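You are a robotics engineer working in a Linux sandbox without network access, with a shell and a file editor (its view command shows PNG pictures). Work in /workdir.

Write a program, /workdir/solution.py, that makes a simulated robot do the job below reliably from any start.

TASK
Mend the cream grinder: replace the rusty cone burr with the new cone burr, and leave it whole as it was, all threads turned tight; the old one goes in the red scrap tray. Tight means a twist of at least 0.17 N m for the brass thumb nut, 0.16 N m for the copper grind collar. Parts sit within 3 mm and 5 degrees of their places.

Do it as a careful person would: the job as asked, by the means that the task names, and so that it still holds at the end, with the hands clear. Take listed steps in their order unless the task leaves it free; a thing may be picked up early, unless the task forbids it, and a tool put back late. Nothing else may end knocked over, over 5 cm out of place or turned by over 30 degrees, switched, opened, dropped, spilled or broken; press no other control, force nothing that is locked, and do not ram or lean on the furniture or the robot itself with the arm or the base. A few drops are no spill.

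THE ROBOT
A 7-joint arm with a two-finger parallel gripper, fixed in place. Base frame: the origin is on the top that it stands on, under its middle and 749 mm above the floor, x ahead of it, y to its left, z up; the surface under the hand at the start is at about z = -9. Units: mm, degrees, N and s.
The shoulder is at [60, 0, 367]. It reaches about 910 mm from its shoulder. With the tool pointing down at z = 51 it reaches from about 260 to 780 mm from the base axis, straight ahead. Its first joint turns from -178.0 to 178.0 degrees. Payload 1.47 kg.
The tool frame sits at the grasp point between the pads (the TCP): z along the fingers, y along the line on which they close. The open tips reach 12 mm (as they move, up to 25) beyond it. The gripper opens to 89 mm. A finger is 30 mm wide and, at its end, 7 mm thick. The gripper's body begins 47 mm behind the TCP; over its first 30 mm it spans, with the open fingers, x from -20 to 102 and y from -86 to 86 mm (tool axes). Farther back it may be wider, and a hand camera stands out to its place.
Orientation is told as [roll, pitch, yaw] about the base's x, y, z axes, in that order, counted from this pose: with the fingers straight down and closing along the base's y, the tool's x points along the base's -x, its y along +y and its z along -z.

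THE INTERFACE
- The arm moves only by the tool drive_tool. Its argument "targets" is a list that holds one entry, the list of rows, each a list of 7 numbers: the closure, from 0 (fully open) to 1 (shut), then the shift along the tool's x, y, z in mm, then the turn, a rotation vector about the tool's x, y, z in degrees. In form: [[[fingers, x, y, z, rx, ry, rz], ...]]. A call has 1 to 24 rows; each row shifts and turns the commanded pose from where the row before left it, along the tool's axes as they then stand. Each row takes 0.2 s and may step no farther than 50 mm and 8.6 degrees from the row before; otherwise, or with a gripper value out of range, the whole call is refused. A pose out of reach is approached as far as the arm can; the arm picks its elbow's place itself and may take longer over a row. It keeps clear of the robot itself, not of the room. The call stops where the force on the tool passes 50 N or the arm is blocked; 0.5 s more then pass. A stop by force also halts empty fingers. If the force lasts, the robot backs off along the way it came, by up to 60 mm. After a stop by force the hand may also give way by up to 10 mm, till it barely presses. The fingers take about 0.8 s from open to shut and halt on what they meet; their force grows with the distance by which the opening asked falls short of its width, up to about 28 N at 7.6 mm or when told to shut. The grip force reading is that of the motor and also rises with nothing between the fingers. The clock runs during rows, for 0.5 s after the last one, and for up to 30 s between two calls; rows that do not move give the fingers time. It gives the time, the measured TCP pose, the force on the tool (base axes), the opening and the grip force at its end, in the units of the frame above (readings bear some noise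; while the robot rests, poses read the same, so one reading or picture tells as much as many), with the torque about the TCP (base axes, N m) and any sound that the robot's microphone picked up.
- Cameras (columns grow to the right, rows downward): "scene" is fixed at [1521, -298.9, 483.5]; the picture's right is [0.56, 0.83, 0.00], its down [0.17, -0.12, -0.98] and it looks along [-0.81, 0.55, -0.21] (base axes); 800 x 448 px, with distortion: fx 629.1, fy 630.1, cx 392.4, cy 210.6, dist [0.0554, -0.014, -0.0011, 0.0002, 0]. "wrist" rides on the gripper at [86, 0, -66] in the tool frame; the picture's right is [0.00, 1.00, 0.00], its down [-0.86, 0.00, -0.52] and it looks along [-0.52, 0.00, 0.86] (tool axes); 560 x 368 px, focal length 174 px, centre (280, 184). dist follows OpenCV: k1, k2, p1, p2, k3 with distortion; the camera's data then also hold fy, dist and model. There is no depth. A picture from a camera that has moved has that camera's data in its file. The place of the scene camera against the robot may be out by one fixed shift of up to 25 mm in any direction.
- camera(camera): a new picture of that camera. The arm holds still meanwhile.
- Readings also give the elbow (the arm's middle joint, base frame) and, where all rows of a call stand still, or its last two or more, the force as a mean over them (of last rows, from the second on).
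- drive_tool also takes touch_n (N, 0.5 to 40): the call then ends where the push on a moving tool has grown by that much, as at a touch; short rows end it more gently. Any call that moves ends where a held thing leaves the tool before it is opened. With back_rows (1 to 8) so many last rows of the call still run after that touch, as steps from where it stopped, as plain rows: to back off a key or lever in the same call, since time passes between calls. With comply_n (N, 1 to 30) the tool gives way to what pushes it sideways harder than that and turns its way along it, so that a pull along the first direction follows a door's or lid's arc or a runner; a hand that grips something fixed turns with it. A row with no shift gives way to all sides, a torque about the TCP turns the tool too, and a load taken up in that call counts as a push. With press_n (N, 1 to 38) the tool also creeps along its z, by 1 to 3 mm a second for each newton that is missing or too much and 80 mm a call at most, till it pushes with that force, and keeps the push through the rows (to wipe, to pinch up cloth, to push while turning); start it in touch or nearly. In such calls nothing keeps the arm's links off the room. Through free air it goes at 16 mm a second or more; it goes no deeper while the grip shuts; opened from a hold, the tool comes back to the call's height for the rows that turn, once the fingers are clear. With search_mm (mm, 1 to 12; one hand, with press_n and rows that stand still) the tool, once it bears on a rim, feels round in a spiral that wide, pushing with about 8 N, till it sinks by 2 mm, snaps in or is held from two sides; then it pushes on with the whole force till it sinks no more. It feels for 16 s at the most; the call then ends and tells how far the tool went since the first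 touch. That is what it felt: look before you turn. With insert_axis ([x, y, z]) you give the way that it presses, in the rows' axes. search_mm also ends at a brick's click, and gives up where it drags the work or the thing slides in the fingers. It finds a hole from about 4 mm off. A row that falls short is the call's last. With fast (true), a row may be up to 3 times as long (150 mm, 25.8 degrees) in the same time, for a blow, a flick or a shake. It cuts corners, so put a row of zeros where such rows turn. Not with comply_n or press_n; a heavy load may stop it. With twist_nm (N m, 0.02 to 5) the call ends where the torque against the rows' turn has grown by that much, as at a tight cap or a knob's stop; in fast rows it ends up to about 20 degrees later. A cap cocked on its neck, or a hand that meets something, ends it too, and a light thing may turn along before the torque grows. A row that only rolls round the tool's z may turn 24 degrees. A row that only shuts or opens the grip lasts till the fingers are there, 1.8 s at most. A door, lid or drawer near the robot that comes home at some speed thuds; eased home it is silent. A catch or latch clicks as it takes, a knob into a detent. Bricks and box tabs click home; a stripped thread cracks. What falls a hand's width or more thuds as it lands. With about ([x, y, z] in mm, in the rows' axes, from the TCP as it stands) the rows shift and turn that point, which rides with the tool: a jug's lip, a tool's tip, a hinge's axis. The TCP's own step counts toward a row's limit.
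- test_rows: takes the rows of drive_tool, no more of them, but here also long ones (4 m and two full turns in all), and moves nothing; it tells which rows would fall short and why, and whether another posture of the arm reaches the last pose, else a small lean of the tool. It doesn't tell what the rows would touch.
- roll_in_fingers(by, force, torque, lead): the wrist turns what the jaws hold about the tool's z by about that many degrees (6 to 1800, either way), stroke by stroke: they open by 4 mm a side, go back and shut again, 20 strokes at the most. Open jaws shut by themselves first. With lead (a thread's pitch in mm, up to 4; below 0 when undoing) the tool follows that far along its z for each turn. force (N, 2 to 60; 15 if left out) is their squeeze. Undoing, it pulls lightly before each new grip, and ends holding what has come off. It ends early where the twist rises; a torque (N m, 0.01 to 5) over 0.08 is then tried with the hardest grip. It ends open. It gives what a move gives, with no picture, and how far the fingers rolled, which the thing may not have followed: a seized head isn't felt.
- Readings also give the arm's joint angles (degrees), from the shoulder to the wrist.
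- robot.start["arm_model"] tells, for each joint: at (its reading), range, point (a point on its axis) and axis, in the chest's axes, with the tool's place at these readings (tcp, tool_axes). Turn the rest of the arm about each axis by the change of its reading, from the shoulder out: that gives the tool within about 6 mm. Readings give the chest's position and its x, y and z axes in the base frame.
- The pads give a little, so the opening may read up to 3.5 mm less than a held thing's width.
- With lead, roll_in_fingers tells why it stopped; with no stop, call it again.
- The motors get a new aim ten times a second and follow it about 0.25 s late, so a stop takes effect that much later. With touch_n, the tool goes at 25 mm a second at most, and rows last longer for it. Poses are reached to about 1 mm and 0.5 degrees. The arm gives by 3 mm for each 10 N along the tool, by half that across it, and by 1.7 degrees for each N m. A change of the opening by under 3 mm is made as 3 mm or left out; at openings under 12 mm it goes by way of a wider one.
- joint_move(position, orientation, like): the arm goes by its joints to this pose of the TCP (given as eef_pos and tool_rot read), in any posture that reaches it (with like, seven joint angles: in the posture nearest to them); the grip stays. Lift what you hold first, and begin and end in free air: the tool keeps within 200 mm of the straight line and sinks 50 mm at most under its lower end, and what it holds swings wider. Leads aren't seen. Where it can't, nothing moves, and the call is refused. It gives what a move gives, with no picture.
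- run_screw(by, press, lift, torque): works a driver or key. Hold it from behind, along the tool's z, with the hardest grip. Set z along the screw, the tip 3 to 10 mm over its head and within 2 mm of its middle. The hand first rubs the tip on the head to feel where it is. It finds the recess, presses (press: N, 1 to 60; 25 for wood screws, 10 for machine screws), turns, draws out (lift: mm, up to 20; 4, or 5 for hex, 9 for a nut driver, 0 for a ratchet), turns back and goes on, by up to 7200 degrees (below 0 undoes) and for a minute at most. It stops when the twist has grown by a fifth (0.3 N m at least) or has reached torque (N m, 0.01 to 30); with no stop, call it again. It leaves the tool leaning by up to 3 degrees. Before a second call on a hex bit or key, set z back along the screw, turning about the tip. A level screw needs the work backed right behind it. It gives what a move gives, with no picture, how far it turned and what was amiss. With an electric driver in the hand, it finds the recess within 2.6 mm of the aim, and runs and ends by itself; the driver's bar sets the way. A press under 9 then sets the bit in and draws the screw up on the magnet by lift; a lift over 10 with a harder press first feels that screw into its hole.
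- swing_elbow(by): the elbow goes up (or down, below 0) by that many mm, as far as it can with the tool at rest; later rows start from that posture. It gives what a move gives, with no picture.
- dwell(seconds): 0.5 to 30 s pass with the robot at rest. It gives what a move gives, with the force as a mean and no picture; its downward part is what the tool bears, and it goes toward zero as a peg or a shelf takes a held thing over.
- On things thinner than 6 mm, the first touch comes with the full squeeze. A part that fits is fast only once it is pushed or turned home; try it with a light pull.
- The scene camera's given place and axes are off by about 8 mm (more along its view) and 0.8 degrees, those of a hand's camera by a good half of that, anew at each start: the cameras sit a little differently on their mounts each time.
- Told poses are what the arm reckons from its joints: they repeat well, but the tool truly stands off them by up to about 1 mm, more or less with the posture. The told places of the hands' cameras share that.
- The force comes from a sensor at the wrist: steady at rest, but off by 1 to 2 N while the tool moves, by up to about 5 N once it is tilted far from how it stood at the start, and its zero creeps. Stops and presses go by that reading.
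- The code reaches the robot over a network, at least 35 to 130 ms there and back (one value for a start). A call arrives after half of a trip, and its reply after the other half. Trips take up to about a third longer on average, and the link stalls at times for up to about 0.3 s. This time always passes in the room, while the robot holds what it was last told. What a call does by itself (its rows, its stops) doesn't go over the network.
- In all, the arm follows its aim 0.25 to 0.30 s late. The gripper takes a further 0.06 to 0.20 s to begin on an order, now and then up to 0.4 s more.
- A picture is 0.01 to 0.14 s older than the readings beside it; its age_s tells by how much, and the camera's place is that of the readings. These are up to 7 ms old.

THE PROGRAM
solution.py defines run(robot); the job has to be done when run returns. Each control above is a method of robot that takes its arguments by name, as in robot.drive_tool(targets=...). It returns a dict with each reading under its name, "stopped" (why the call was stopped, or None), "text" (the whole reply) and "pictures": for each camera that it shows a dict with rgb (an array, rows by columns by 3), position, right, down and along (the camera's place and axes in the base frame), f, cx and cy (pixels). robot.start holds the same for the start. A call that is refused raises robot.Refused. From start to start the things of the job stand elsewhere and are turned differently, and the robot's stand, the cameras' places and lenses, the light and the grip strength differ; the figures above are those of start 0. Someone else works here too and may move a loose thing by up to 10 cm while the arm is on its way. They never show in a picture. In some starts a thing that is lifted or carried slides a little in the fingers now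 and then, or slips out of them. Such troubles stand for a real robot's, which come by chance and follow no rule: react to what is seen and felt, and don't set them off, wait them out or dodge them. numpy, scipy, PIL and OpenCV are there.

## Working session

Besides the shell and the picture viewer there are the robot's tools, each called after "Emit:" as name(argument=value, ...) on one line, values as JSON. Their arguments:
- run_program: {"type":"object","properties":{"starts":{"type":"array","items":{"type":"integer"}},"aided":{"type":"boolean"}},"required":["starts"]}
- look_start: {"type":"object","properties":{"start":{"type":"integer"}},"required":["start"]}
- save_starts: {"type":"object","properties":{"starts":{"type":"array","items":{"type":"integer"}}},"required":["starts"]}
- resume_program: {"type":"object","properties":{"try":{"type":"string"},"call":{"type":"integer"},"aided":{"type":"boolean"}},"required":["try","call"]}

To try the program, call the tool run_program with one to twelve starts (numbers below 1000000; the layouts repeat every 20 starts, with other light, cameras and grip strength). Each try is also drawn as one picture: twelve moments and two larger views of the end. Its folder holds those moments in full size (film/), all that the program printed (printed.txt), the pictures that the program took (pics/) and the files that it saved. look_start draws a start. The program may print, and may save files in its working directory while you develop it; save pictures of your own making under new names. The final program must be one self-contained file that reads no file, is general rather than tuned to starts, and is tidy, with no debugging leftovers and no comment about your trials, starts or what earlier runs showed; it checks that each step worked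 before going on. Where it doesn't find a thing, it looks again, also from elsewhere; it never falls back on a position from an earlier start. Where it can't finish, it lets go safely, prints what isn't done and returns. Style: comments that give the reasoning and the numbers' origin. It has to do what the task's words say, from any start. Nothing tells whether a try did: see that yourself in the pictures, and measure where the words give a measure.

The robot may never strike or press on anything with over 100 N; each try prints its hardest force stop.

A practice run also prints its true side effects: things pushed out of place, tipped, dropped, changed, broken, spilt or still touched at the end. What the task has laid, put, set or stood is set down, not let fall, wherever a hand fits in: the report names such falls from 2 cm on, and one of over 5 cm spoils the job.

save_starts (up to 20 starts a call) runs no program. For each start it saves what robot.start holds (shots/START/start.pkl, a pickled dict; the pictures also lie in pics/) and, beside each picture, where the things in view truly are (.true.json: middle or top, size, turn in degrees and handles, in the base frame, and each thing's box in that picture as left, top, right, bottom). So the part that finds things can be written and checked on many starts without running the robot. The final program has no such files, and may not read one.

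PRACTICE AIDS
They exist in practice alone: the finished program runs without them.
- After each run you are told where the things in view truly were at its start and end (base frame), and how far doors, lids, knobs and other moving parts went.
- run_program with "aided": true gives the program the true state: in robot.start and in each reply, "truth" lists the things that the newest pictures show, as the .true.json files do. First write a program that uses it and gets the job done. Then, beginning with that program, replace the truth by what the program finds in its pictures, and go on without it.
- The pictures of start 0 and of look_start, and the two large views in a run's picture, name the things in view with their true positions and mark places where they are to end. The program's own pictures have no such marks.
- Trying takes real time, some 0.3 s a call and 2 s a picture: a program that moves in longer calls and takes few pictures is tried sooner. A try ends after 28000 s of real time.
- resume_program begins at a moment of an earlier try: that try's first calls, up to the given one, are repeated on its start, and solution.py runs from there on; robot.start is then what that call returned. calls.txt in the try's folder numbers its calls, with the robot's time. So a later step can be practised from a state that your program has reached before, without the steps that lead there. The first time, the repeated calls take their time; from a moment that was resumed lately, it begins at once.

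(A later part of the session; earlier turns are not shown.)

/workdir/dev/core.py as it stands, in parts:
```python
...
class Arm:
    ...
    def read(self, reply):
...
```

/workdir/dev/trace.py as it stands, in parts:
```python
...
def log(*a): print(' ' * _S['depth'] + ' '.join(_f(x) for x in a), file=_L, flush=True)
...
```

```bash
cd /workdir/runs/012_start16; ls | head -30; wc log.txt; cut -c1-190 log.txt | sed -n 1,215p
```

```text
calls.txt
film
film.png
log.txt
p001_turn_overhead.pkl
p002_turn_overhead.pkl
p003_turn_overhead.pkl
p004_turn_overhead.pkl
p005_turn_overhead.pkl
p006_turn_overhead.pkl
p007_survey.pkl
p008_survey.pkl
p009_survey.pkl
p010_survey.pkl
p011_find.pkl
p012_find.pkl
p013_find.pkl
p014_examine.pkl
p015_examine.pkl
p016_examine.pkl
p017_over_grinder.pkl
p018_park.pkl
p019__extra.pkl
p020__extra.pkl
p021__extra.pkl
p022_over_grinder.pkl
p023_park.pkl
p024__extra.pkl
p025__extra.pkl
p026__extra.pkl
  649  8996 55405 log.txt
>survey
 >find_grinder
  =spot_lid -> (0.28, P([616.3 -319.6 236.2] t5.6@98)) 
  >turn_overhead [407.4 236.0 367.0]
   #1 t2 1r d[0.0 0.0 0.0] rz0 | [407.1 236.2 395.3] H(154.1 l0.0,-0.0) F [-0.2 0.1 0.0] T0.00 o89.0  
   #2 pic 1 turn_overhead
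   #3 t4 7r d[0.0 0.0 0.0] rz120 | [407.5 235.7 394.8] H(34.1 l0.0,0.1) F [-0.1 0.1 -0.1] T0.00 o89.0  
   #4 pic 2 turn_overhead
   #5 t6 7r d[0.0 0.0 0.0] rz120 | [407.4 235.7 395.2] H(-85.8 l0.1,-0.1) F [-0.1 0.1 -0.1] T0.00 o89.0  
   #6 pic 3 turn_overhead
  =spot_lid -> (0.64, P([230.8 436.8 236.3] t0.5@130)) 
  >turn_overhead [230.8 436.8 236.3]
   #7 t10 1r d[0.0 0.0 0.0] rz0 | [230.5 437.1 395.2] H(-51.6 l-0.3,0.0) F [0.0 0.1 -0.1] T0.00 o89.0  
   #8 pic 4 turn_overhead
   #9 t12 7r d[0.0 0.0 0.0] rz-120 | [230.7 436.8 394.7] H(68.6 l0.0,-0.2) F [-0.1 0.2 -0.4] T0.00 o89.0  
   #10 pic 5 turn_overhead
   #11 t15 7r d[0.0 0.0 0.0] rz-120 | [230.9 436.7 394.7] H(-171.3 l0.1,-0.1) F [0.0 0.0 -0.2] T0.00 o89.0  
   #12 pic 6 turn_overhead
  =spot_lid -> (0.74, P([227.8 425.0 238.0] t2.1@153)) 
 #13 t20 8r d[0.8 -7.2 81.2] rz0 | [230.8 429.6 313.7] H(-171.4 l-0.1,-0.0) F [-0.0 0.2 -0.6] T0.00 o0.0  
 #14 t23 24r d[-0.0 0.1 47.0] rz0 touch_n=2.50 | [230.9 429.8 288.7] H(-171.4 l-0.1,-0.0) F [0.0 -0.3 0.3] T0.00 o0.0 row 15: touch 
 #15 t24 1r d[0.0 -0.0 -25.0] rz0 | [230.9 429.1 313.8] H(-171.3 l0.0,-0.0) F [-0.2 0.1 -0.6] T0.00 o0.0  
 #16 t26 5r d[-0.0 0.0 18.3] rz0 | [230.9 429.8 295.7] H(-171.7 l0.0,-0.1) F [-0.1 0.3 -0.6] T0.00 o89.0  
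 #17 pic 7 survey
 #18 t29 14r d[2.5 -42.4 -5.0] rz80 | [207.5 390.2 300.6] H(108.2 l0.1,-0.1) F [-0.1 -0.1 -0.3] T0.00 o89.0  
 #19 pic 8 survey
 #20 t33 14r d[-17.9 -21.7 0.0] rz80 | [179.4 378.4 301.0] H(28.5 l0.0,-0.1) F [-0.0 0.0 -0.3] T0.00 o89.0  
 #21 pic 9 survey
 #22 t36 14r d[41.4 -52.8 5.0] rz80 | [231.2 429.4 295.8] H(-51.6 l0.0,-0.0) F [-0.3 -0.1 -0.2] T-0.01 o89.0  
 #23 pic 10 survey
 =find_panel tray -> True 
 =find_panel card -> True 
 =find_panel leaflet -> True 
=survey [3.6 1.9 4.8 -0.0 0.1 -0.2] [231.2 429.7 -4.6] 263.33 (tray, [179.2 711.7 -4.6], 90.00) (card, [287.2 249.0 -4.6], 109.17) (leaflet, [447.2 123.7 -4.6], 290.83)
>fetch_spare new
 >find new [287.2 249.0 -4.6]
  #24 t41 6r d[169.1 46.6 115.0] rz16 | [281.9 262.9 180.1] H(-67.2 l0.1,0.3) F [-0.5 -0.1 -0.2] T0.00 o89.0  
  #25 pic 11 find
  #26 t45 16r d[1.3 21.0 -0.1] rz-115 | [276.8 238.2 180.2] H(47.8 l0.1,0.1) F [0.0 0.0 -0.3] T0.00 o89.0  
  #27 pic 12 find
  #28 t49 16r d[1.2 21.0 -0.1] rz-115 | [302.1 245.2 180.2] H(162.5 l0.1,0.2) F [0.0 -0.3 -0.2] T-0.01 o89.0  
  #29 pic 13 find
  =resting_places new -> ((0.52, P([305.9 266.8 8.6] t0.3@-36)), (0.43, P([148.9 406.5 8.8] t90.4@-120)), (0.43, P([148.3 406.8 8.0] t90.1@-121)), (0.33, P([303.4 280.0 6.1] t23.8@-79)) ..20
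  >examine new [306.0 266.8 23.6]
   #30 t63 4r d[-12.5 22.2 86.7] rz0 | [321.5 262.0 93.2] H(162.4 l0.1,0.2) F [-0.3 -0.1 -0.4] T0.00 o89.0  
   #31 pic 14 examine
   #32 t67 16r d[1.7 -21.3 -0.1] rz115 | [296.5 255.7 93.0] H(47.3 l0.1,0.0) F [-0.1 0.0 -0.3] T0.00 o89.0  
   #33 pic 15 examine
   #34 t71 16r d[1.1 -21.0 -0.2] rz115 | [300.5 280.6 94.1] H(-67.8 l0.0,-0.1) F [-0.2 0.0 -0.3] T0.00 o89.0  
   #35 pic 16 examine
   =resting_places new -> ((0.52, P([306.3 267.1 7.7] t0.8@-116)), (0.28, P([297.0 303.6 8.4] t93.1@-72)), (0.24, P([303.7 273.8 21.8] t101.4@106)), (0.23, P([299.6 304.3 7.8] t92.3@-72)) ..
 >make_handy new
>take_off lid
 >over_grinder lid 68.28
  #36 t80 24r d[-63.6 -125.9 -206.3] rz-136 | [231.1 429.6 299.6] H(68.1 l-0.0,-0.1) F [-0.4 0.1 -0.1] T0.00 o41.9  
  #37 pic 17 over_grinder
   =fit_upright S P([231.2 429.7 137.4] t0.0@0) -> (P([231.1 429.4 137.3] t0.0@0), 0.64) 
  =sight_grinder True [231.1 429.4 -4.6] 263.33
 >grip lid P([231.1 429.4 235.4] t0.0@0)
  #38 t82 4r d[-0.3 0.1 16.4] rz0 touch_n=6 | [231.1 429.7 283.5] H(68.1 l-0.2,-0.1) F [-0.3 -0.1 -0.2] T0.00 o41.9  
  #39 t83 4r d[-0.3 0.1 5.0] rz0 touch_n=5 | [230.9 429.2 278.8] H(68.1 l-0.0,-0.1) F [0.0 0.1 0.1] T0.00 o41.9  
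   #40 t84 1r d[0.0 0.0 0.0] rz0 | [231.0 428.9 278.5] H(68.1 l-0.0,-0.1) F [-0.3 0.1 0.0] T0.00 o17.6  
  =shut_on P([0.2 0.0 43.4] t180.0@0) None
 #41 t86 4r d[-0.0 0.0 -32.3] rz0 | [230.7 429.0 311.2] H(68.1 l-0.1,-0.1) F [-0.2 0.1 -0.4] T0.00 o17.6  true[231.0, 430.0, 282.0] tilt0
 >park
  #42 t89 9r d[96.8 -1.9 217.1] rz-0 | [265.3 519.9 93.4] H(68.3 l0.0,-0.0) F [-0.5 -0.1 -0.3] T0.00 o17.6  true[266.0, 521.0, 64.0] tilt0
  #43 pic 18 park
  >set_down [287.1 575.5 38.8] H(68.5 l0.0,-0.0)
   #44 t90 3r d[59.9 -0.1 26.9] rz-0 | [287.6 575.4 66.1] H(68.3 l0.0,-0.0) F [-0.2 -0.3 -0.2] T-0.01 o17.6  true[288.0, 577.0, 37.0] tilt0
   #45 t92 5r d[-0.0 -0.2 22.8] rz0 touch_n=4.00 | [287.5 575.7 43.6] H(68.3 l0.0,-0.0) F [-0.1 -0.2 -0.2] T0.00 o17.6  true[288.0, 577.0, 14.0] tilt0
   #46 t94 11r d[-0.4 -0.3 17.0] rz0 touch_n=3.00 | [287.7 575.9 39.6] H(68.3 l0.0,-0.0) F [-0.3 -0.4 0.4] T0.00 o17.6 row 6: touch true[288.0, 577.0, 10.0] tilt0
   #47 t95 1r d[0.0 0.0 0.0] rz0 | [287.7 575.8 39.6] H(68.3 l0.0,-0.0) F [-0.3 -0.2 0.1] T0.00 o51.5  
   #48 t96 3r d[-0.0 0.0 -35.0] rz0 | [287.4 575.5 74.3] H(68.3 l0.0,-0.0) F [-0.2 -0.2 -0.2] T-0.01 o51.5  
 #49 t102 22r d[-107.2 85.9 -217.9] rz95 | [217.9 435.2 292.8] H(-26.7 l-0.1,0.0) F [-0.2 -0.1 0.0] T-0.01 o89.0  
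 #50 pic 19 _extra
 #51 t105 13r d[1.4 19.2 0.1] rz-95 | [225.9 415.6 292.0] H(68.3 l0.1,0.2) F [-0.4 -0.2 -0.1] T0.00 o89.0  
 #52 pic 20 _extra
 #53 t109 16r d[1.4 20.9 -0.1] rz-115 | [246.3 430.1 292.5] H(-176.6 l0.1,0.2) F [-0.1 -0.1 0.1] T0.00 o89.0  
 #54 pic 21 _extra
>take_off bellows
 >over_grinder bellows 68.27
  #55 t113 16r d[7.5 -10.1 23.2] rz115 | [231.4 429.8 270.1] H(68.2 l0.3,-0.1) F [-0.4 -0.1 0.0] T0.00 o81.6  
  #56 pic 22 over_grinder
   =fit_upright S P([231.1 429.4 137.4] t0.0@0) -> (P([231.2 429.5 137.1] t0.0@0), 0.71) 
  =sight_grinder True [231.2 429.5 -4.6] 263.33
 >grip bellows P([231.2 429.5 200.4] t0.0@0)
  #57 t115 4r d[-0.0 -0.0 19.6] rz0 touch_n=6 | [231.0 429.7 250.5] H(68.3 l0.1,-0.2) F [0.0 0.0 0.2] T0.00 o81.6  
  #58 t116 4r d[-0.1 0.2 5.0] rz0 touch_n=5 | [231.6 429.3 245.2] H(68.3 l0.2,-0.1) F [-0.3 -0.2 0.0] T0.00 o81.6  
   #59 t118 1r d[0.0 0.0 0.0] rz0 | [232.1 429.6 247.3] H(68.2 l0.2,-0.1) F [-0.6 -0.5 2.3] T0.00 o39.0  
  =shut_on P([-0.1 -0.0 44.8] t179.8@-0) None
 #60 t120 4r d[0.0 0.0 -30.9] rz0 | [231.3 429.6 276.3] H(68.3 l0.1,-0.2) F [-0.2 -0.3 -0.4] T0.00 o39.0  true[232.0, 430.0, 251.0] tilt0
 >park
  #61 t140 15r d[-208.9 280.2 180.6] rz45 | [304.2 102.3 95.3] H(22.7 l-0.1,0.3) F [-0.5 0.3 -0.6] T0.00 o39.0  true[305.0, 103.0, 70.0] tilt1
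  #62 pic 23 park
  >set_down [359.3 125.7 40.2] H(22.8 l0.0,-0.0)
   #63 t142 3r d[60.0 -0.1 27.0] rz-0 | [359.7 126.5 67.7] H(22.8 l-0.1,-0.1) F [-0.3 0.0 -0.3] T0.00 o39.0  true[360.0, 127.0, 42.0] tilt0
   #64 t144 5r d[-0.3 0.2 22.8] rz0 touch_n=4.00 | [359.6 126.4 44.4] H(22.8 l-0.1,-0.1) F [-0.1 0.2 -0.1] T-0.01 o39.0  true[360.0, 127.0, 19.0] tilt0
   #65 t146 11r d[-0.6 0.5 17.0] rz0 touch_n=3.00 | [359.0 125.5 42.2] H(22.8 l0.1,-0.2) F [-0.6 0.1 0.9] T0.00 o39.0 row 4: touch true[360.0, 126.0, 17.0] tilt0
   #66 t147 1r d[0.0 0.0 0.0] rz0 | [359.0 125.5 42.1] H(22.8 l0.1,-0.2) F [-0.2 0.1 0.2] T-0.01 o89.0  
   #67 t148 3r d[0.0 0.0 -35.0] rz0 | [359.3 126.1 77.1] H(22.8 l0.1,-0.2) F [-0.4 0.1 0.1] T-0.01 o89.0  
 #68 t152 13r d[-161.8 -222.6 -213.9] rz70 | [229.1 462.2 250.9] H(-46.7 l-22.3,8.9) F [-0.2 1.3 1.5] T0.08 o89.0  
 #69 pic 24 _extra
 #70 t156 16r d[-8.1 38.5 2.5] rz-115 | [225.3 415.6 258.3] H(68.3 l-0.1,0.1) F [-0.3 0.1 -0.1] T0.00 o89.0  
 #71 pic 25 _extra
 #72 t161 16r d[1.3 21.1 -0.0] rz-115 | [245.9 430.3 258.1] H(-176.3 l-0.1,0.1) F [0.0 0.0 0.0] T-0.01 o89.0  
 #73 pic 26 _extra
>take_off hopper
 >over_grinder hopper 68.27
  #74 t165 16r d[7.4 -10.0 23.0] rz115 | [231.5 429.2 236.1] H(68.3 l0.0,0.1) F [-0.3 0.2 0.0] T0.00 o81.6  
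  #75 pic 27 over_grinder
   =fit_upright S P([231.2 429.5 137.4] t0.0@0) -> (P([231.1 429.6 137.1] t0.0@0), 0.60) 
  =sight_grinder True [231.1 429.6 -4.6] 263.33
 >grip hopper P([231.1 429.6 163.4] t0.0@0)
  #76 t166 5r d[0.1 -0.2 23.3] rz0 touch_n=6 | [231.1 429.0 212.0] H(68.3 l0.0,0.1) F [-0.2 0.2 0.2] T0.00 o81.6  
  #77 t168 4r d[0.6 -0.2 5.0] rz0 touch_n=5 | [231.2 429.7 206.9] H(68.4 l0.0,0.1) F [0.1 0.2 0.0] T0.00 o81.6  
   #78 t170 1r d[0.0 0.0 0.0] rz0 | [231.0 429.9 206.9] H(68.4 l0.0,0.1) F [-0.4 -0.0 0.3] T0.00 o57.3  
  =shut_on P([-0.1 0.0 43.5] t180.0@-0) None
 #79 t171 5r d[-0.0 -0.0 -42.0] rz0 | [231.3 429.4 249.4] H(68.4 l0.0,0.1) F [-0.2 0.2 -0.5] T-0.01 o57.3  true[231.0, 430.0, 228.0] tilt0
 >park
  #80 t174 10r d[-200.0 -100.4 155.5] rz-17 | [83.8 263.5 93.9] H(85.0 l0.0,-0.0) F [-0.3 -0.1 -0.4] T0.00 o57.3  true[84.0, 264.0, 73.0] tilt0
  #81 pic 28 park
  >set_down [89.2 323.8 38.9] H(84.9 l0.0,-0.0)
   #82 t176 3r d[60.2 0.0 27.0] rz0 | [89.0 323.6 66.6] H(85.1 l0.0,-0.0) F [-0.2 0.1 -0.3] T0.00 o57.3  true[89.0, 324.0, 46.0] tilt0
   #83 t178 5r d[0.1 0.1 22.9] rz0 touch_n=4.00 | [88.8 323.7 44.0] H(85.1 l0.0,-0.0) F [-0.5 0.3 -0.2] T-0.01 o57.3  true[89.0, 324.0, 23.0] tilt0
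   #84 t180 11r d[0.2 0.4 17.0] rz0 touch_n=3.00 | [89.0 324.0 38.9] H(85.1 l0.0,-0.0) F [-0.1 -0.3 1.3] T0.00 o57.3 row 6: touch true[89.0, 324.0, 18.0] tilt0
   #85 t181 1r d[0.0 0.0 0.0] rz0 | [89.0 324.0 38.9] H(85.0 l0.0,-0.0) F [-0.1 0.1 0.4] T0.00 o88.3  
   #86 t182 3r d[0.0 -0.0 -35.0] rz0 | [88.9 323.7 74.1] H(85.0 l0.0,0.1) F [-0.3 0.3 0.0] T0.00 o88.3  
 #87 t187 17r d[-20.5 153.7 -156.5] rz-98 | [246.4 430.0 230.1] H(-176.9 l-0.2,-0.0) F [-0.2 0.2 0.1] T-0.01 o88.3  
 #88 pic 29 _extra
 #89 t191 18r d[1.6 -21.1 -0.1] rz115 | [225.0 415.6 230.6] H(68.4 l-0.1,0.0) F [-0.3 0.3 0.3] T0.00 o88.3  
 #90 pic 30 _extra
 #91 t196 20r d[1.5 -21.0 0.1] rz115 | [220.7 440.7 230.8] H(-46.5 l-0.1,0.0) F [-0.3 0.2 0.2] T0.00 o88.3  
 #92 pic 31 _extra
>take_off collar
 >over_grinder collar -76.72
  #93 t198 5r d[14.6 -2.9 23.7] rz30 | [230.9 429.5 207.1] H(-76.7 l-0.1,-0.1) F [-0.1 0.2 0.4] T0.00 o82.6  
  #94 pic 32 over_grinder
   =fit_upright S P([231.1 429.6 137.4] t0.0@0) -> (P([231.4 429.8 137.1] t0.0@0), 0.53) 
  =sight_grinder True [231.4 429.8 -4.6] 263.33
 >grip collar P([231.4 429.8 138.4] t0.0@0)
  #95 t200 6r d[-0.2 -0.4 29.8] rz0 touch_n=6 | [230.9 429.4 176.7] H(-76.6 l-0.1,-0.0) F [-0.2 0.0 0.1] T0.00 o82.6  
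  #96 t201 4r d[-0.3 -0.5 5.0] rz0 touch_n=5 | [231.9 430.5 172.1] H(-76.6 l-0.1,-0.1) F [-0.3 0.2 0.3] T-0.01 o82.6  
   #97 t203 1r d[0.0 0.0 0.0] rz0 | [231.4 430.3 171.9] H(-76.6 l-0.1,-0.0) F [-0.4 0.1 0.4] T0.00 o58.9  
  =shut_on P([0.5 0.0 33.7] t179.9@-0) None
 >unscrew collar
  #98 t207 13r d[0.0 0.0 -1.6] rz-290 | [231.9 430.2 173.4] H(-146.8 l-0.1,0.1) F [2.0 -0.9 0.3] T-0.02 o58.9  true[232.0, 430.0, 157.0] tilt0
   #99 t208 6r d[-0.0 -0.0 -5.0] rz0 touch_n=4 | [231.9 430.2 173.4] H(-146.7 l-0.1,0.1) F [0.6 -0.2 -0.1] T0.00 o58.9 row 4: touch true[232.0, 430.0, 157.0] tilt0
  =comes_away -> False 
  >regrip collar 145.00
   #100 t209 1r d[0.0 0.0 0.0] rz0 | [231.6 430.4 173.4] H(-146.7 l-0.1,0.1) F [0.1 0.4 0.1] T0.00 o71.0  
   #101 t212 13r d[0.0 0.0 0.0] rz290 | [232.0 430.2 173.4] H(-77.1 l0.1,-0.1) F [-0.5 0.5 0.3] T-0.01 o71.0  
   #102 t213 1r d[0.3 0.6 -0.0] rz0 | [231.4 429.6 173.5] H(-76.8 l0.1,-0.1) F [-0.2 0.3 0.4] T0.00 o71.0  
    #103 t215 1r d[0.0 0.0 0.0] rz0 | [231.7 429.6 173.6] H(-76.9 l0.1,-0.1) F [1.0 -0.4 0.5] T0.02 o58.9  
   =shut_on P([-0.1 0.0 33.8] t179.9@-180) None
  #104 t218 13r d[0.0 0.0 -1.6] rz-290 | [231.4 429.8 175.4] H(-146.6 l-0.2,-0.0) F [0.1 -1.1 2.9] T0.01 o58.9  true[232.0, 430.0, 159.0] tilt0
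   #105 t220 6r d[-0.0 -0.0 -5.0] rz0 touch_n=4 | [231.4 429.8 175.4] H(-146.7 l-0.2,-0.0) F [0.0 0.1 0.2] T0.04 o58.9 row 5: touch true[232.0, 430.0, 159.0] tilt0
  =comes_away -> False 
  >regrip collar 145.00
   #106 t221 1r d[0.0 0.0 0.0] rz0 | [231.4 429.8 175.4] H(-146.7 l-0.2,-0.0) F [-0.2 0.2 0.3] T0.00 o71.0  
   #107 t224 13r d[0.0 0.0 0.0] rz290 | [231.6 430.6 175.7] H(-77.0 l0.2,0.0) F [-0.3 0.4 -0.1] T0.00 o71.0  
   #108 t225 1r d[0.3 0.1 0.2] rz0 | [231.3 429.6 175.1] H(-76.7 l0.1,0.1) F [-0.2 0.5 0.3] T0.00 o71.0  
    #109 t227 1r d[0.0 0.0 0.0] rz0 | [231.6 429.8 175.3] H(-76.7 l0.2,0.0) F [0.0 0.3 0.5] T0.00 o58.9  
   =shut_on P([-0.1 -0.0 33.5] t179.9@180) None
  #110 t230 13r d[0.0 0.0 -1.6] rz-290 | [231.7 429.9 177.1] H(-146.6 l-0.1,-0.1) F [0.0 -0.9 2.7] T0.00 o58.9  true[232.0, 430.0, 160.0] tilt0
   #111 t232 6r d[-0.0 0.0 -5.0] rz0 touch_n=4 | [231.7 429.9 177.1] H(-146.8 l-0.1,-0.1) F [0.1 0.3 0.1] T0.03 o58.9 row 5: touch true[232.0, 430.0, 160.0] tilt0
  =comes_away -> False 
  >regrip collar 145.00
   #112 t233 1r d[0.0 0.0 0.0] rz0 | [231.7 429.9 177.1] H(-146.8 l-0.1,-0.1) F [-0.2 0.2 0.1] T0.00 o71.0  
   #113 t236 13r d[0.0 0.0 0.0] rz290 | [231.5 429.6 177.0] H(-76.9 l-0.0,0.1) F [-0.4 0.1 -0.5] T-0.02 o71.0  
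    #114 t238 1r d[0.0 0.0 0.0] rz0 | [231.8 429.6 177.1] H(-76.8 l0.1,-0.1) F [0.7 -0.5 0.3] T0.02 o58.9  
   =shut_on P([-0.2 0.0 33.4] t180.0@0) None
  #115 t242 13r d[0.0 0.0 -1.6] rz-290 | [230.9 429.7 178.3] H(-146.4 l-0.1,0.1) F [0.1 0.4 0.1] T0.00 o58.9  true[231.0, 430.0, 162.0] tilt0
   #116 t243 6r d[-0.0 0.0 -5.0] rz0 touch_n=4 | [230.8 429.5 182.9] H(-146.5 l-0.1,0.1) F [-0.4 0.3 -0.8] T0.00 o58.9  true[231.0, 430.0, 166.0] tilt0
  =comes_away -> True 
 #117 t245 6r d[-0.0 0.0 -56.0] rz0 | [230.9 429.4 239.3] H(-146.5 l0.0,-0.0) F [-0.3 0.1 -0.9] T0.00 o58.9  true[231.0, 430.0, 223.0] tilt0
 >park
  #118 t250 20r d[121.2 -29.6 155.7] rz125 | [69.9 461.8 83.9] H(89.0 l0.1,0.1) F [-0.5 0.1 -0.8] T-0.01 o58.9  true[70.0, 462.0, 67.0] tilt0
  #119 pic 33 park
  >set_down [71.2 521.9 28.8] H(88.8 l0.0,-0.0)
   #120 t252 3r d[60.0 0.0 27.1] rz0 | [70.9 522.1 56.9] H(89.1 l0.1,0.1) F [-0.5 0.1 -0.7] T0.00 o58.9  true[71.0, 522.0, 40.0] tilt0
   #121 t253 5r d[-0.1 0.1 23.0] rz0 touch_n=4.00 | [70.6 521.9 34.4] H(89.1 l0.1,0.1) F [-0.6 0.4 -0.6] T-0.01 o58.9  true[71.0, 522.0, 18.0] tilt0
   #122 t255 11r d[0.0 0.6 17.0] rz0 touch_n=3.00 | [71.6 522.2 29.2] H(89.1 l0.1,0.1) F [-0.3 -0.1 0.5] T0.00 o58.9 row 6: touch true[72.0, 522.0, 13.0] tilt0
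   #123 t256 1r d[0.0 0.0 0.0] rz0 | [71.6 522.2 29.2] H(89.1 l0.1,0.1) F [-0.3 0.2 0.1] T0.00 o89.0  
   #124 t258 3r d[0.0 -0.0 -35.0] rz0 | [71.8 522.0 63.7] H(89.1 l0.1,0.1) F [-0.4 0.1 -0.2] T0.00 o89.0  
 #125 t261 14r d[-154.4 59.6 -166.5] rz-94 | [246.2 429.8 230.7] H(-176.8 l0.2,0.1) F [-0.5 0.2 0.1] T0.00 o89.0  
 #126 pic 34 _extra
 #127 t265 16r d[1.6 -20.8 0.1] rz115 | [224.8 415.7 230.9] H(68.1 l0.1,-0.1) F [-0.2 0.3 -0.1] T0.01 o89.0  
 #128 pic 35 _extra
 #129 t269 16r d[1.7 -21.0 0.2] rz115 | [221.1 440.9 231.2] H(-46.9 l-0.2,-0.1) F [-0.3 0.1 -0.1] T0.01 o89.0  
 #130 pic 36 _extra
>take_off ring
 >over_grinder ring 83.33
  #131 t274 18r d[5.7 10.5 18.9] rz-130 | [230.8 429.5 212.0] H(83.4 l0.2,-0.2) F [-0.4 0.1 -0.1] T0.01 o66.9  
  #132 pic 37 over_grinder
   =fit_upright S P([231.4 429.8 137.4] t0.0@0) -> (P([231.5 430.0 137.3] t0.0@0), 0.37) 
  =sight_grinder True [231.5 430.0 -4.6] 263.33
 =tab_bearing -> 83.19 
 >grip ring P([231.5 430.0 139.4] t0.0@0)
  #133 t276 7r d[0.3 0.3 30.6] rz0 touch_n=6 | [231.2 429.6 181.2] H(83.2 l0.2,-0.2) F [-0.4 0.1 -0.1] T0.00 o66.9  
  #134 t277 4r d[0.4 0.3 5.0] rz0 touch_n=5 | [231.8 430.2 176.8] H(83.2 l0.2,-0.2) F [-0.4 0.3 0.0] T0.00 o66.9  
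   #135 t279 1r d[0.0 0.0 0.0] rz0 | [231.5 429.9 176.5] H(83.3 l0.2,-0.2) F [-0.4 0.1 -0.0] T0.01 o43.2  
  =shut_on P([-0.4 -0.0 37.4] t179.8@0) None
 #136 t281 7r d[0.1 0.1 -66.4] rz0 | [231.2 429.9 242.8] H(83.3 l-0.1,0.0) F [-0.6 0.1 -1.2] T0.00 o43.2  true[231.0, 430.0, 217.0] tilt0
 >park
  #137 t285 9r d[-64.5 -208.4 154.8] rz-12 | [23.6 373.5 88.5] H(95.4 l0.2,-0.1) F [-0.6 0.1 -1.3] T0.00 o43.2  true[24.0, 373.0, 60.0] tilt0
  #138 pic 38 park
  >set_down [17.1 432.1 32.8] H(95.7 l0.0,-0.0)
   #139 t287 3r d[59.6 -0.3 27.3] rz-0 | [16.8 431.5 60.8] H(95.5 l0.1,-0.1) F [-0.4 0.2 -1.3] T0.00 o43.2  true[17.0, 431.0, 32.0] tilt0
   #140 t289 5r d[0.2 0.1 23.0] rz0 touch_n=4.00 | [16.5 432.0 38.1] H(95.5 l0.1,-0.1) F [-0.3 0.1 -1.2] T0.00 o43.2  true[17.0, 432.0, 10.0] tilt0
   #141 t290 11r d[0.0 0.6 17.0] rz0 touch_n=3.00 | [17.0 432.4 35.3] H(95.5 l0.1,-0.1) F [-0.6 0.5 -0.2] T0.00 o43.2 row 4: touch true[17.0, 432.0, 7.0] tilt0
   #142 t292 1r d[0.0 0.0 0.0] rz0 | [17.0 432.4 35.2] H(95.5 l0.1,-0.1) F [-0.5 0.3 -0.1] T0.00 o76.5  
   #143 t293 3r d[0.0 0.0 -35.0] rz0 | [17.7 431.5 69.7] H(95.5 l0.1,-0.1) F [-0.6 0.0 -0.4] T0.00 o76.5  
 #144 t298 20r d[156.7 72.7 -160.2] rz142 | [221.3 441.1 229.8] H(-46.9 l-0.1,0.1) F [-0.5 0.0 -0.2] T0.00 o88.3  
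 #145 pic 39 _extra
 #146 t302 16r d[1.4 21.1 -0.2] rz-115 | [226.1 416.1 229.5] H(68.3 l0.0,0.1) F [-0.5 0.3 -0.2] T0.00 o88.3  
```

View /workdir/runs/012_start16/film.png

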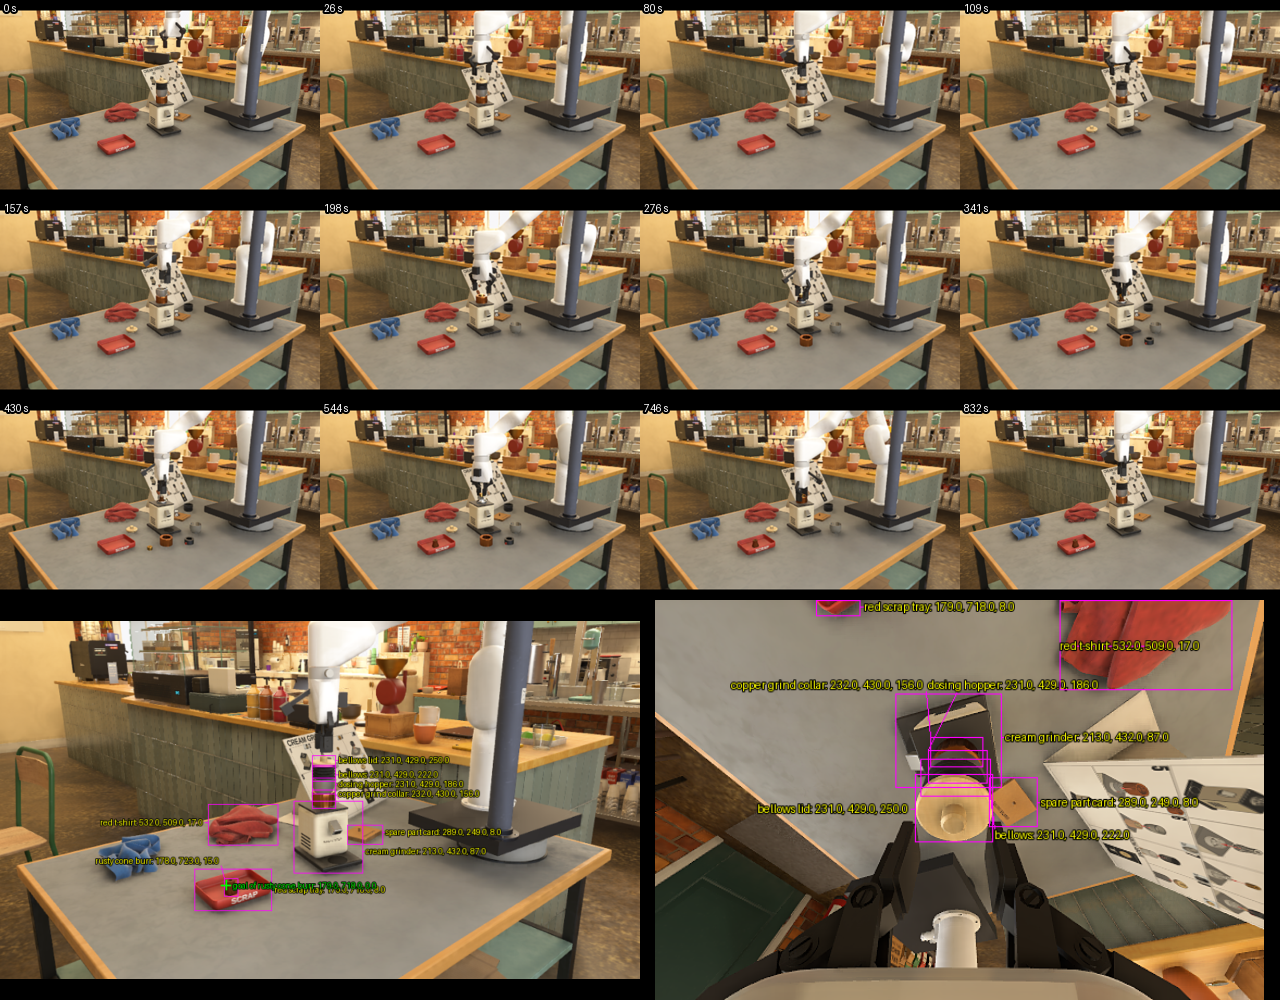

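```bash
cd /workdir; cat > dev/lg.py <<'E'
#!/usr/bin/env python3
# compact log viewer: lg.py run from_regex [to_regex] [-n nth] [-q]
import sys,re,glob
a=sys.argv[1:]; nth=1; q='-q' in a
if q: a.remove('-q')
if '-n' in a: k=a.index('-n'); nth=int(a[k+1]); del a[k:k+2]
L=open(sorted(glob.glob(f'/workdir/runs/*{a[0]}'))[-1]+'/log.txt').read().split('\n')
i=[k for k,l in enumerate(L) if re.search(a[1],l)][nth-1 if nth>0 else nth]
for k in range(i,len(L)):
    l=L[k]
    if k>i and len(a)>2 and (a[2].isdigit() and k-i>int(a[2]) or not a[2].isdigit() and re.search(a[2],l)): break
    if q and re.match(r'\s*#\d+ t',l) and not re.search('row|hear|sound',l): continue
    if re.search('>regrip|>make_handy',l): continue
    l=l.strip().replace('-0.0','0').replace('.0 ',' ').replace('.0]',']').replace('.00','').replace(' t0.0@0','').replace('touch_n','tn').replace(' rz0','').replace(' rz-0','').replace('.0,',',').replace('1r d[0 0 0] ','')
    l=re.sub(r' l-?0(\.[0-3])?,-?0(\.[0-3])?\)',')',l); l=re.sub(r'=fit_upright S P\([^)]*\)','=fit',l); l=re.sub(r' \d+r d',' d',l)
    print(l[:230])
E
chmod +x dev/lg.py; dev/lg.py 012_start16 '^>scrap' '^>fit ring'
```

```text
>scrap rusty
>over_grinder rusty 68.24
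#211 t430 d[7.5 10.1 14.6] rz-115 | [231.1 428.5 211.8] H(68.3) F [-0.6 0.1 0.1] T0 o44.2
#212 pic 47 over_grinder
=fit -> (P([231.1 429.7 137.4]), 0.49)
=sight_grinder True [231.1 429.7 -4.6] 263.33
>grip rusty P([231.1 429.7 137.4])
#213 t432 d[0.8 -0.4 25.9] tn=6 | [230.8 429.3 186.6] H(68.2) F [-0.7 -0.2 -0.1] T0 o44.2
#214 t434 d[0.5 0.1 5] tn=5 | [231 429.7 180.6] H(68.2) F [-0.6 0 0] T0 o44.2
#215 t435 | [231.2 429.7 180.7] H(68.2) F [-0.2 -0.2 0.1] T0 o19.8
=shut_on P([0 0 43.2] t180.0@-180) None
#216 t437 d[0 0 -64.9] | [231.2 430.1 246.8] H(68.2) F [-0.7 0 -0.9] T0 o19.2  true[231, 431, 219] tilt0
#217 t439 d[171.5 -120.3 51.4] rz-12 | [165 627.5 194.3] H(80.2) F [-1 -0.1 -1] T01 o19.2  true[165, 628, 166] tilt0
#218 pic 48 scrap
=find_panel tray -> True
>set_down [178.4 713.5 44.5] H(80.6 l9.9,-1.6)
#219 t442 d[78.6 -1.1 127.7] | [177.6 713 71.4] H(80.7 l9.7,-1.5) F [-0.8 -0.5 -1.6] T04 o19.2  true[178, 718, 44] tilt10
#220 t443 d[-3.7 0.2 22.3] tn=4 | [178.2 714.4 49.2] H(80.7 l9.7,-1.5) F [-0.4 -0.5 -1.2] T03 o19.2  true[179, 720, 21] tilt10
#221 t445 d[-3.8 0.3 16.6] tn=3 | [178.1 714.5 44.6] H(80.7 l9.7,-1.5) F [-0.5 -0.1 -0.2] T03 o19.2 row 6: touch true[179, 720, 17] tilt10
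#222 t446 | [177.6 713.8 44.5] H(80.7 l9.7,-1.5) F [-0.5 -0.3 -0.4] T03 o54.1
#223 t448 d[6 0 -34.5] | [178 713.4 79.1] H(80.6 l9.7,-1.5) F [-0.6 -0.4 -0.7] T04 o54.1
#224 t452 d[-199.1 -90.1 -171.2] rz-103 | [246 430.8 226.9] H(-176.8) F [-0.5 0.1 -0.1] T01 o89.0
#225 pic 49 _extra
#226 t456 d[1.4 -21.1 -0.2] rz115 | [225.6 415.9 226.9] H(68.1) F [-0.6 0 -0.3] T0.01 o89.0
#227 pic 50 _extra
#228 t460 d[1.3 -21 -0.2] rz115 | [220.6 440.8 227.3] H(-46.5) F [-0.7 -0.1 -0.3] T0 o89.0
#229 pic 51 _extra
>fit new
>take_loose new
#230 t464 d[83.5 136.8 154.2] rz-94 | [306.3 267.5 72.4] H(47.5) F [-0.8 0.2 -0.3] T0 o43.5
#231 pic 52 take_loose
=fit -> (P([306.3 267.1 7.8]), 0.52)
>grip new P([306.3 267.1 7.7])
#232 t466 d[-0.1 0.1 16] tn=6 | [306.4 267.1 56.8] H(47.5) F [-0.8 0.1 -0.2] T0 o43.5
#233 t467 d[-0.1 -0.1 5] tn=5 | [306.6 267.2 51.9] H(47.5) F [-0.8 -0.1 -0.3] T01 o43.5
#234 t469 | [306.6 267.2 51.9] H(47.5) F [-0.9 0 -0.1] T0 o20.8
=shut_on P([-0.2 0 44.2] t179.9@180) None
#235 t471 d[0 0 -36.7] | [306 266.6 87.6] H(47.5) F [-0.6 -0.2 -0.9] T0 o20.8  true[306, 266, 58] tilt0
>offer new 68.29
#236 t473 d[54.1 -145.7 -158.3] rz-21 | [216.3 392.7 247.1] H(68.3) F [-0.6 -0.1 -1.1] T01 o20.8  true[216, 393, 218] tilt0
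#237 pic 53 offer
=sight_held P([0.3 0 43.5] t179.9@180) None
=fit -> (P([230.9 429.3 137.4]), 0.67)
=sight_grinder True [230.9 429.3 -4.6] 263.33
#238 t474 d[39.2 0 0] | [231.6 429.6 246.6] H(68.3) F [-0.7 0.2 -1.1] T01 o20.5  true[232, 429, 218] tilt0
#239 t476 d[0 0 20.9] tn=4 | [231.3 428.9 225.1] H(68.3) F [-0.7 0 -1.2] T0 o20.5  true[231, 429, 196] tilt0
#240 t481 d[-0.1 -0.4 37.9] tn=3 | [231.3 429.7 187] H(68.3) F [-0.4 0.4 -1.2] T0 o20.5  true[231, 430, 158] tilt0
#241 t483 d[0 -0.1 11.1] tn=3 | [231.2 429.8 181.6] H(68.3) F [-0.6 -0.1 0.3] T0 o20.5 row 6: touch true[231, 430, 153] tilt0
#242 t484 | [231.2 429.8 181.6] H(68.3) F [-0.6 0 -0.1] T0 o44.2
#243 t486 d[0 0 -32.8] | [230.4 429.3 214.4] H(68.3) F [-0.7 -0.1 -0.3] T01 o44.2
#244 pic 54 fit
=fit -> (P([231.1 429.7 137.5]), 0.44)
=sight_grinder True [231.1 429.7 -4.6] 263.33
>fit nut
>take_loose nut
#245 t489 d[144.7 -197.1 171] rz-21 | [72.7 612.6 43.3] H(88.9) F [-0.4 -0.3 -0.1] T0 o48.0
#246 pic 55 take_loose
=fit -> (P([71.2 611.5 -4.6]), 0.73)
>grip nut P([71.2 611.5 -4.6])
#247 t490 d[-1 -1 15.7] tn=6 | [72.6 611.7 27] H(88.9) F [-0.6 -0.1 -0.4] T0 o48.0
#248 t492 d[-0.2 -1.4 5] tn=5 | [70.6 611.6 23.1] H(88.9) F [-0.5 0.1 -0.1] T0 o48.0
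#249 t493 | [70.6 611.6 23.1] H(88.9) F [-0.5 0 -0.1] T0 o24.0
=shut_on P([-0.1 0 27.7] t179.9@0) None
#250 t494 d[0 0 -25] | [70.4 611.6 47.4] H(88.9) F [-0.7 0.3 -0.2] T01 o24  true[71, 612, 27] tilt0
>offer nut 213.29
#251 t499 d[-184.3 -16.8 -182.5] rz-124 | [261.6 449.1 230.6] H(-146.7) F [-0.5 0.3 -0.6] T01 o24  true[262, 449, 209] tilt1
#252 pic 56 offer
=sight_held P([0.5 0 28.5] t179.9@0) None
=fit -> (P([231.1 429.4 137.5]), 0.43)
=sight_grinder True [231.1 429.4 -4.6] 263.33
#253 t500 d[36.3 -0.1 0] | [232.3 428.9 230] H(-146.8) F [-0.3 0.2 -0.8] T01 o24  true[232, 429, 209] tilt1
#254 t502 d[0 0 19.3] tn=4 | [231.8 429.5 211] H(-146.8) F [-0.6 0 -0.5] T01 o24  true[232, 430, 190] tilt1
#255 t504 d[0.2 0.3 19] tn=3 | [231.6 429.9 201] H(-146.8) F [-0.5 0.3 0.1] T0 o24 row 8: touch true[232, 430, 180] tilt0
>screw_on nut
#256 t505 d[0 0 1.2] | [231.6 429.9 201] H(-146.8) F [-0.8 -1 2.6] T0 o24  true[232, 430, 180] tilt0
#257 t512 d[0 0 0.8] rz278 twist_nm=0.08 | [231.6 429.9 200.4] H(-65.2) F [-1.4 0.4 0.1] T0 o24  true[232, 430, 179] tilt0
#258 t513 rz12 twist_nm=0.08 | [231.6 429.8 200.3] H(-76.7) F [-0.7 0.4 -0.2] T0.02 o24  true[232, 430, 179] tilt0
#259 t514 d[0 0 -5] tn=4 | [231.6 429.8 200.3] H(-76.6) F [-0.8 0 -0.5] T01 o24 row 4: touch true[232, 430, 179] tilt0
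=comes_away -> False
#260 t515 | [231.6 429.8 200.3] H(-76.6) F [-0.6 0.1 -0.2] T01 o35.8
#261 t519 d[0 0 0] rz-290 | [232.1 429.8 200.8] H(-146.5) F [-0.8 0.1 -0.1] T0 o35.8
#262 t519 d[0.6 0 1.5] | [230.8 429.5 198.7] H(-146.7) F [-0.7 -0.1 -0.2] T01 o35.8
#263 t521 | [230.8 429.7 198.8] H(-146.6) F [-0.8 0.3 -0.2] T0 o22.4
=shut_on P([0 0 26.9] t179.7@180) None
#264 t522 d[0 0 1.2] | [230.8 429.7 198.8] H(-146.6) F [-2.7 0.8 2.4] T03 o22.4  true[232, 430, 179] tilt0
#265 t528 d[0 0 0.8] rz278 twist_nm=0.08 | [231.8 429.1 197.8] H(-65.5) F [-0.4 1.7 0.8] T0 o22.4  true[232, 430, 178] tilt0
#266 t529 rz12 twist_nm=0.08 | [231.6 429 197.8] H(-76.8) F [-0.5 0.7 0.2] T0.02 o22.4  true[232, 430, 178] tilt0
#267 t530 d[0 0 -5] tn=4 | [231.6 429.1 197.8] H(-76.7) F [-0.8 0.3 -0.2] T02 o22.4 row 4: touch true[232, 430, 178] tilt0
=comes_away -> False
#268 t532 | [231.6 429 197.7] H(-76.7) F [-0.7 0.1 -0.1] T01 o35.5
#269 t535 d[0 0 0] rz-290 | [230.7 429.2 197.5] H(-146.6) F [-0.6 -0.5 -0.3] T01 o35.5
#270 t536 d[-0.2 0 -0.4] | [231 429.1 197.4] H(-147) F [-0.7 -0.1 -0.3] T0 o35.5
#271 t537 | [230.5 429.4 198.9] H(-147) F [-1 0.5 -0.3] T0 o24.0
=shut_on P([-0.2 0 26.5] t180.0@0) None
#272 t544 d[0 0 0.8] rz278 twist_nm=0.08 | [231.9 429 197.9] H(-65.2) F [0.9 -1.6 0.2] T0 o24  true[232, 430, 178] tilt0
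#273 t545 rz12 twist_nm=0.08 | [231.8 428.9 197.9] H(-76.9) F [0.3 -0.6 -0.2] T0.02 o24  true[232, 430, 178] tilt0
#274 t546 | [231.7 429 197.9] H(-76.9) F [-0.6 -0.1 -0.2] T0 o35.8
#275 t549 d[0 0 0] rz-290 | [231 429 198.2] H(-146.3) F [-0.7 -0.4 0.2] T01 o35.8
#276 t550 d[-0.1 0.1 -1] | [231.8 429.1 199.5] H(-146.8) F [-0.7 0.3 -0.1] T01 o35.8
#277 t551 | [231.3 429.7 199.6] H(-146.8) F [-1.1 1.3 -0.2] T0 o22.4
=shut_on P([0.5 0 28.1] t179.8@-180) None
#278 t558 d[0 0 0.8] rz279 twist_nm=0.08 | [231.4 429.8 198.5] H(-65.1) F [-0.7 1.4 -0.2] T0 o22.4  true[232, 430, 177] tilt0
#279 t559 rz12 twist_nm=0.08 | [231.4 429.8 198.5] H(-76.7) F [-0.2 0.7 -0.1] T02 o22.4  true[232, 430, 177] tilt0
#280 t560 | [231.3 429.7 199.4] H(-76.7) F [-0.6 0.3 -0.9] T01 o35.5
#281 t564 d[0 0 0] rz-290 | [231.6 429.4 199.2] H(-146.6) F [-0.5 0.3 -0.1] T0 o35.5
#282 t564 d[0.1 0.1 0.7] | [231.2 429 198.2] H(-146.7) F [-0.8 0.3 -0.3] T01 o35.5
#283 t566 | [230.8 429.3 198.2] H(-146.7) F [-1.2 0.9 -0.1] T0 o24.0
=shut_on P([-0.1 0 27.8] t179.9@180) None
#284 t572 d[0 0 0.8] rz278 twist_nm=0.08 | [231.8 429.1 197.5] H(-65.2) F [1 0 -0.4] T0.01 o24  true[232, 430, 176] tilt0
#285 t573 rz12 twist_nm=0.08 | [231.7 429.1 197.5] H(-76.7) F [1.6 -1.2 -0.4] T0.01 o24  true[232, 430, 176] tilt0
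#286 t574 | [230.7 429.5 198.3] H(-76.7) F [-0.1 -0.2 -1.1] T01 o35.8
#287 t577 d[0 0 0] rz-290 | [232.1 428.4 198.8] H(-146.5) F [-0.7 0.1 -0.1] T0 o35.8
#288 t578 d[0.3 1.4 1.9] | [230.2 429.7 196.6] H(-146.6) F [-1 0.2 -0.2] T01 o35.8
#289 t579 | [231.4 429.8 196.4] H(-146.7) F [-0.2 -0.9 0.2] T0 o22.7
=shut_on P([-0.6 0 26.9] t179.9@0) None
#290 t585 d[0 0 0.8] rz278 twist_nm=0.08 | [231.6 429 195.8] H(-65.5) F [2.7 -1.1 -0.4] T0.02 o22.4  true[232, 430, 175] tilt0
#291 t586 rz12 twist_nm=0.08 | [231.4 428.9 195.8] H(-77.1) F [3.1 -1.3 -0.3] T0.01 o22.4  true[232, 430, 175] tilt0
#292 t588 | [231.4 428.9 195.7] H(-77.3) F [-0.6 0 -0.3] T01 o35.5
#293 t591 d[0 0 0] rz-290 | [230.9 430 197] H(-146.6) F [-1 0.4 -0.2] T01 o35.5
#294 t592 d[0.1 -0.2 0.3] | [230.8 430.1 196.9] H(-146.9) F [-1.1 0.3 -0.2] T01 o35.5
#295 t593 | [231.2 429.5 195.7] H(-147) F [-0.4 -0.6 0] T01 o24.0
=shut_on P([0.2 0 28] t179.8@180) None
#296 t600 d[0 0 0.8] rz278 twist_nm=0.08 | [231.8 429.5 194.9] H(-65.1) F [3.7 -2.3 0] T01 o24  true[232, 430, 174] tilt0
#297 t601 rz12 twist_nm=0.08 | [231.7 429.5 194.9] H(-76.8) F [2 -0.8 -0.2] T0.01 o24  true[232, 430, 174] tilt0
#298 t602 | [230.2 430.1 196.1] H(-76.8) F [-0.1 -0.1 -0.5] T01 o35.8
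#299 t606 d[0 0 0] rz-290 | [229.9 429.9 196] H(-146.4) F [-1.1 0.3 -0.2] T01 o35.8
#300 t606 d[-0.3 -0.4 1.4] | [230.2 430.1 195.4] H(-146.7) F [-0.8 0.3 -0.2] T01 o35.8
#301 t608 | [230.9 429.5 194.9] H(-146.8) F [-0.3 -1.3 0.2] T01 o22.7
=shut_on P([-0.3 0 28.5] t179.9@-180) None
#302 t611 d[0 0 0.8] rz278 twist_nm=0.08 | [231.6 429.9 195] H(91.5) F [-0.9 -1.1 0.4] T-0.16 o22.1 row 12: twist true[232, 430, 174] tilt0
#303 t612 | [231.6 429.9 194.9] H(92.1) F [-0.9 -0.3 0] T01 o35.5
#304 t613 rz23 | [231.8 429.8 194.6] H(68.6) F [-1.1 0.3 -0.1] T01 o35.5
#305 t614 d[-0.7 -0.3 1.2] | [230.7 430.2 193.4] H(68.9) F [-0.7 0.1 -0.1] T01 o35.5
#306 t615 | [231.4 429.7 193.4] H(68.8) F [-0.8 0.3 -0.2] T-0.15 o24.0
=shut_on P([-0.7 0 26.9] t179.8@0) None
#307 t616 d[0 0 0] rz3 | [231.4 429.7 193.3] H(66.2) F [-0.4 0.1 -0.2] T0.15 o24  true[232, 430, 174] tilt0
#308 t617 d[0 0 0] rz3 | [231.4 429.8 193.3] H(63) F [-0.6 0.1 -0.1] T0.09 o23.7  true[232, 430, 174] tilt0
#309 t618 d[0 0 0] rz3 | [231.4 429.7 193.3] H(59.8) F [-1 0.1 0] T0.07 o23.7  true[232, 430, 174] tilt0
#310 t620 d[0 0 0] rz3 | [231.4 429.7 193.3] H(56.9) F [-1.1 0.2 -0.1] T0.06 o23  true[232, 430, 174] tilt0
#311 t621 d[0 0 0] rz3 | [231.4 429.7 193.2] H(53.8) F [-0.8 0.2 -0.2] T08 o23  true[232, 430, 174] tilt0
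#312 t622 d[0 0 0] rz3 | [231.4 429.7 193.2] H(50.6) F [-0.7 0.1 -0.1] T07 o22.7  true[232, 430, 174] tilt0
#313 t623 d[0 0 0] rz3 | [231.4 429.8 193.2] H(48) F [-0.8 0 0.1] T0.02 o22.4  true[232, 430, 174] tilt0
#314 t625 d[0 0 0] rz3 | [231.6 430 193.2] H(45.2) F [1.2 -0.9 0] T0.26 o22.4  true[232, 430, 174] tilt0
#315 t626 d[0 0 0] rz3 | [231.5 429.8 193.2] H(42.3) F [2.4 -0.3 -0.2] T0.23 o22.4  true[232, 430, 174] tilt0
#316 t627 d[0 0 0] rz3 | [231.4 429.8 193.2] H(39.1) F [3.3 0.8 -0.1] T0.28 o22.4  true[232, 430, 174] tilt0
#317 t629 | [231.4 429.8 193.1] H(39.2) F [-0.6 0.1 -0.1] T01 o47.7
#318 t630 d[0.1 -0.1 -24.2] | [231 429.5 217.8] H(39) F [-0.8 0.1 -0.4] T01 o47.7
#319 pic 57 fit
=fit -> (P([231.4 429.9 137.4]), 0.47)
=sight_grinder True [231.4 429.9 -4.6] 263.33
```

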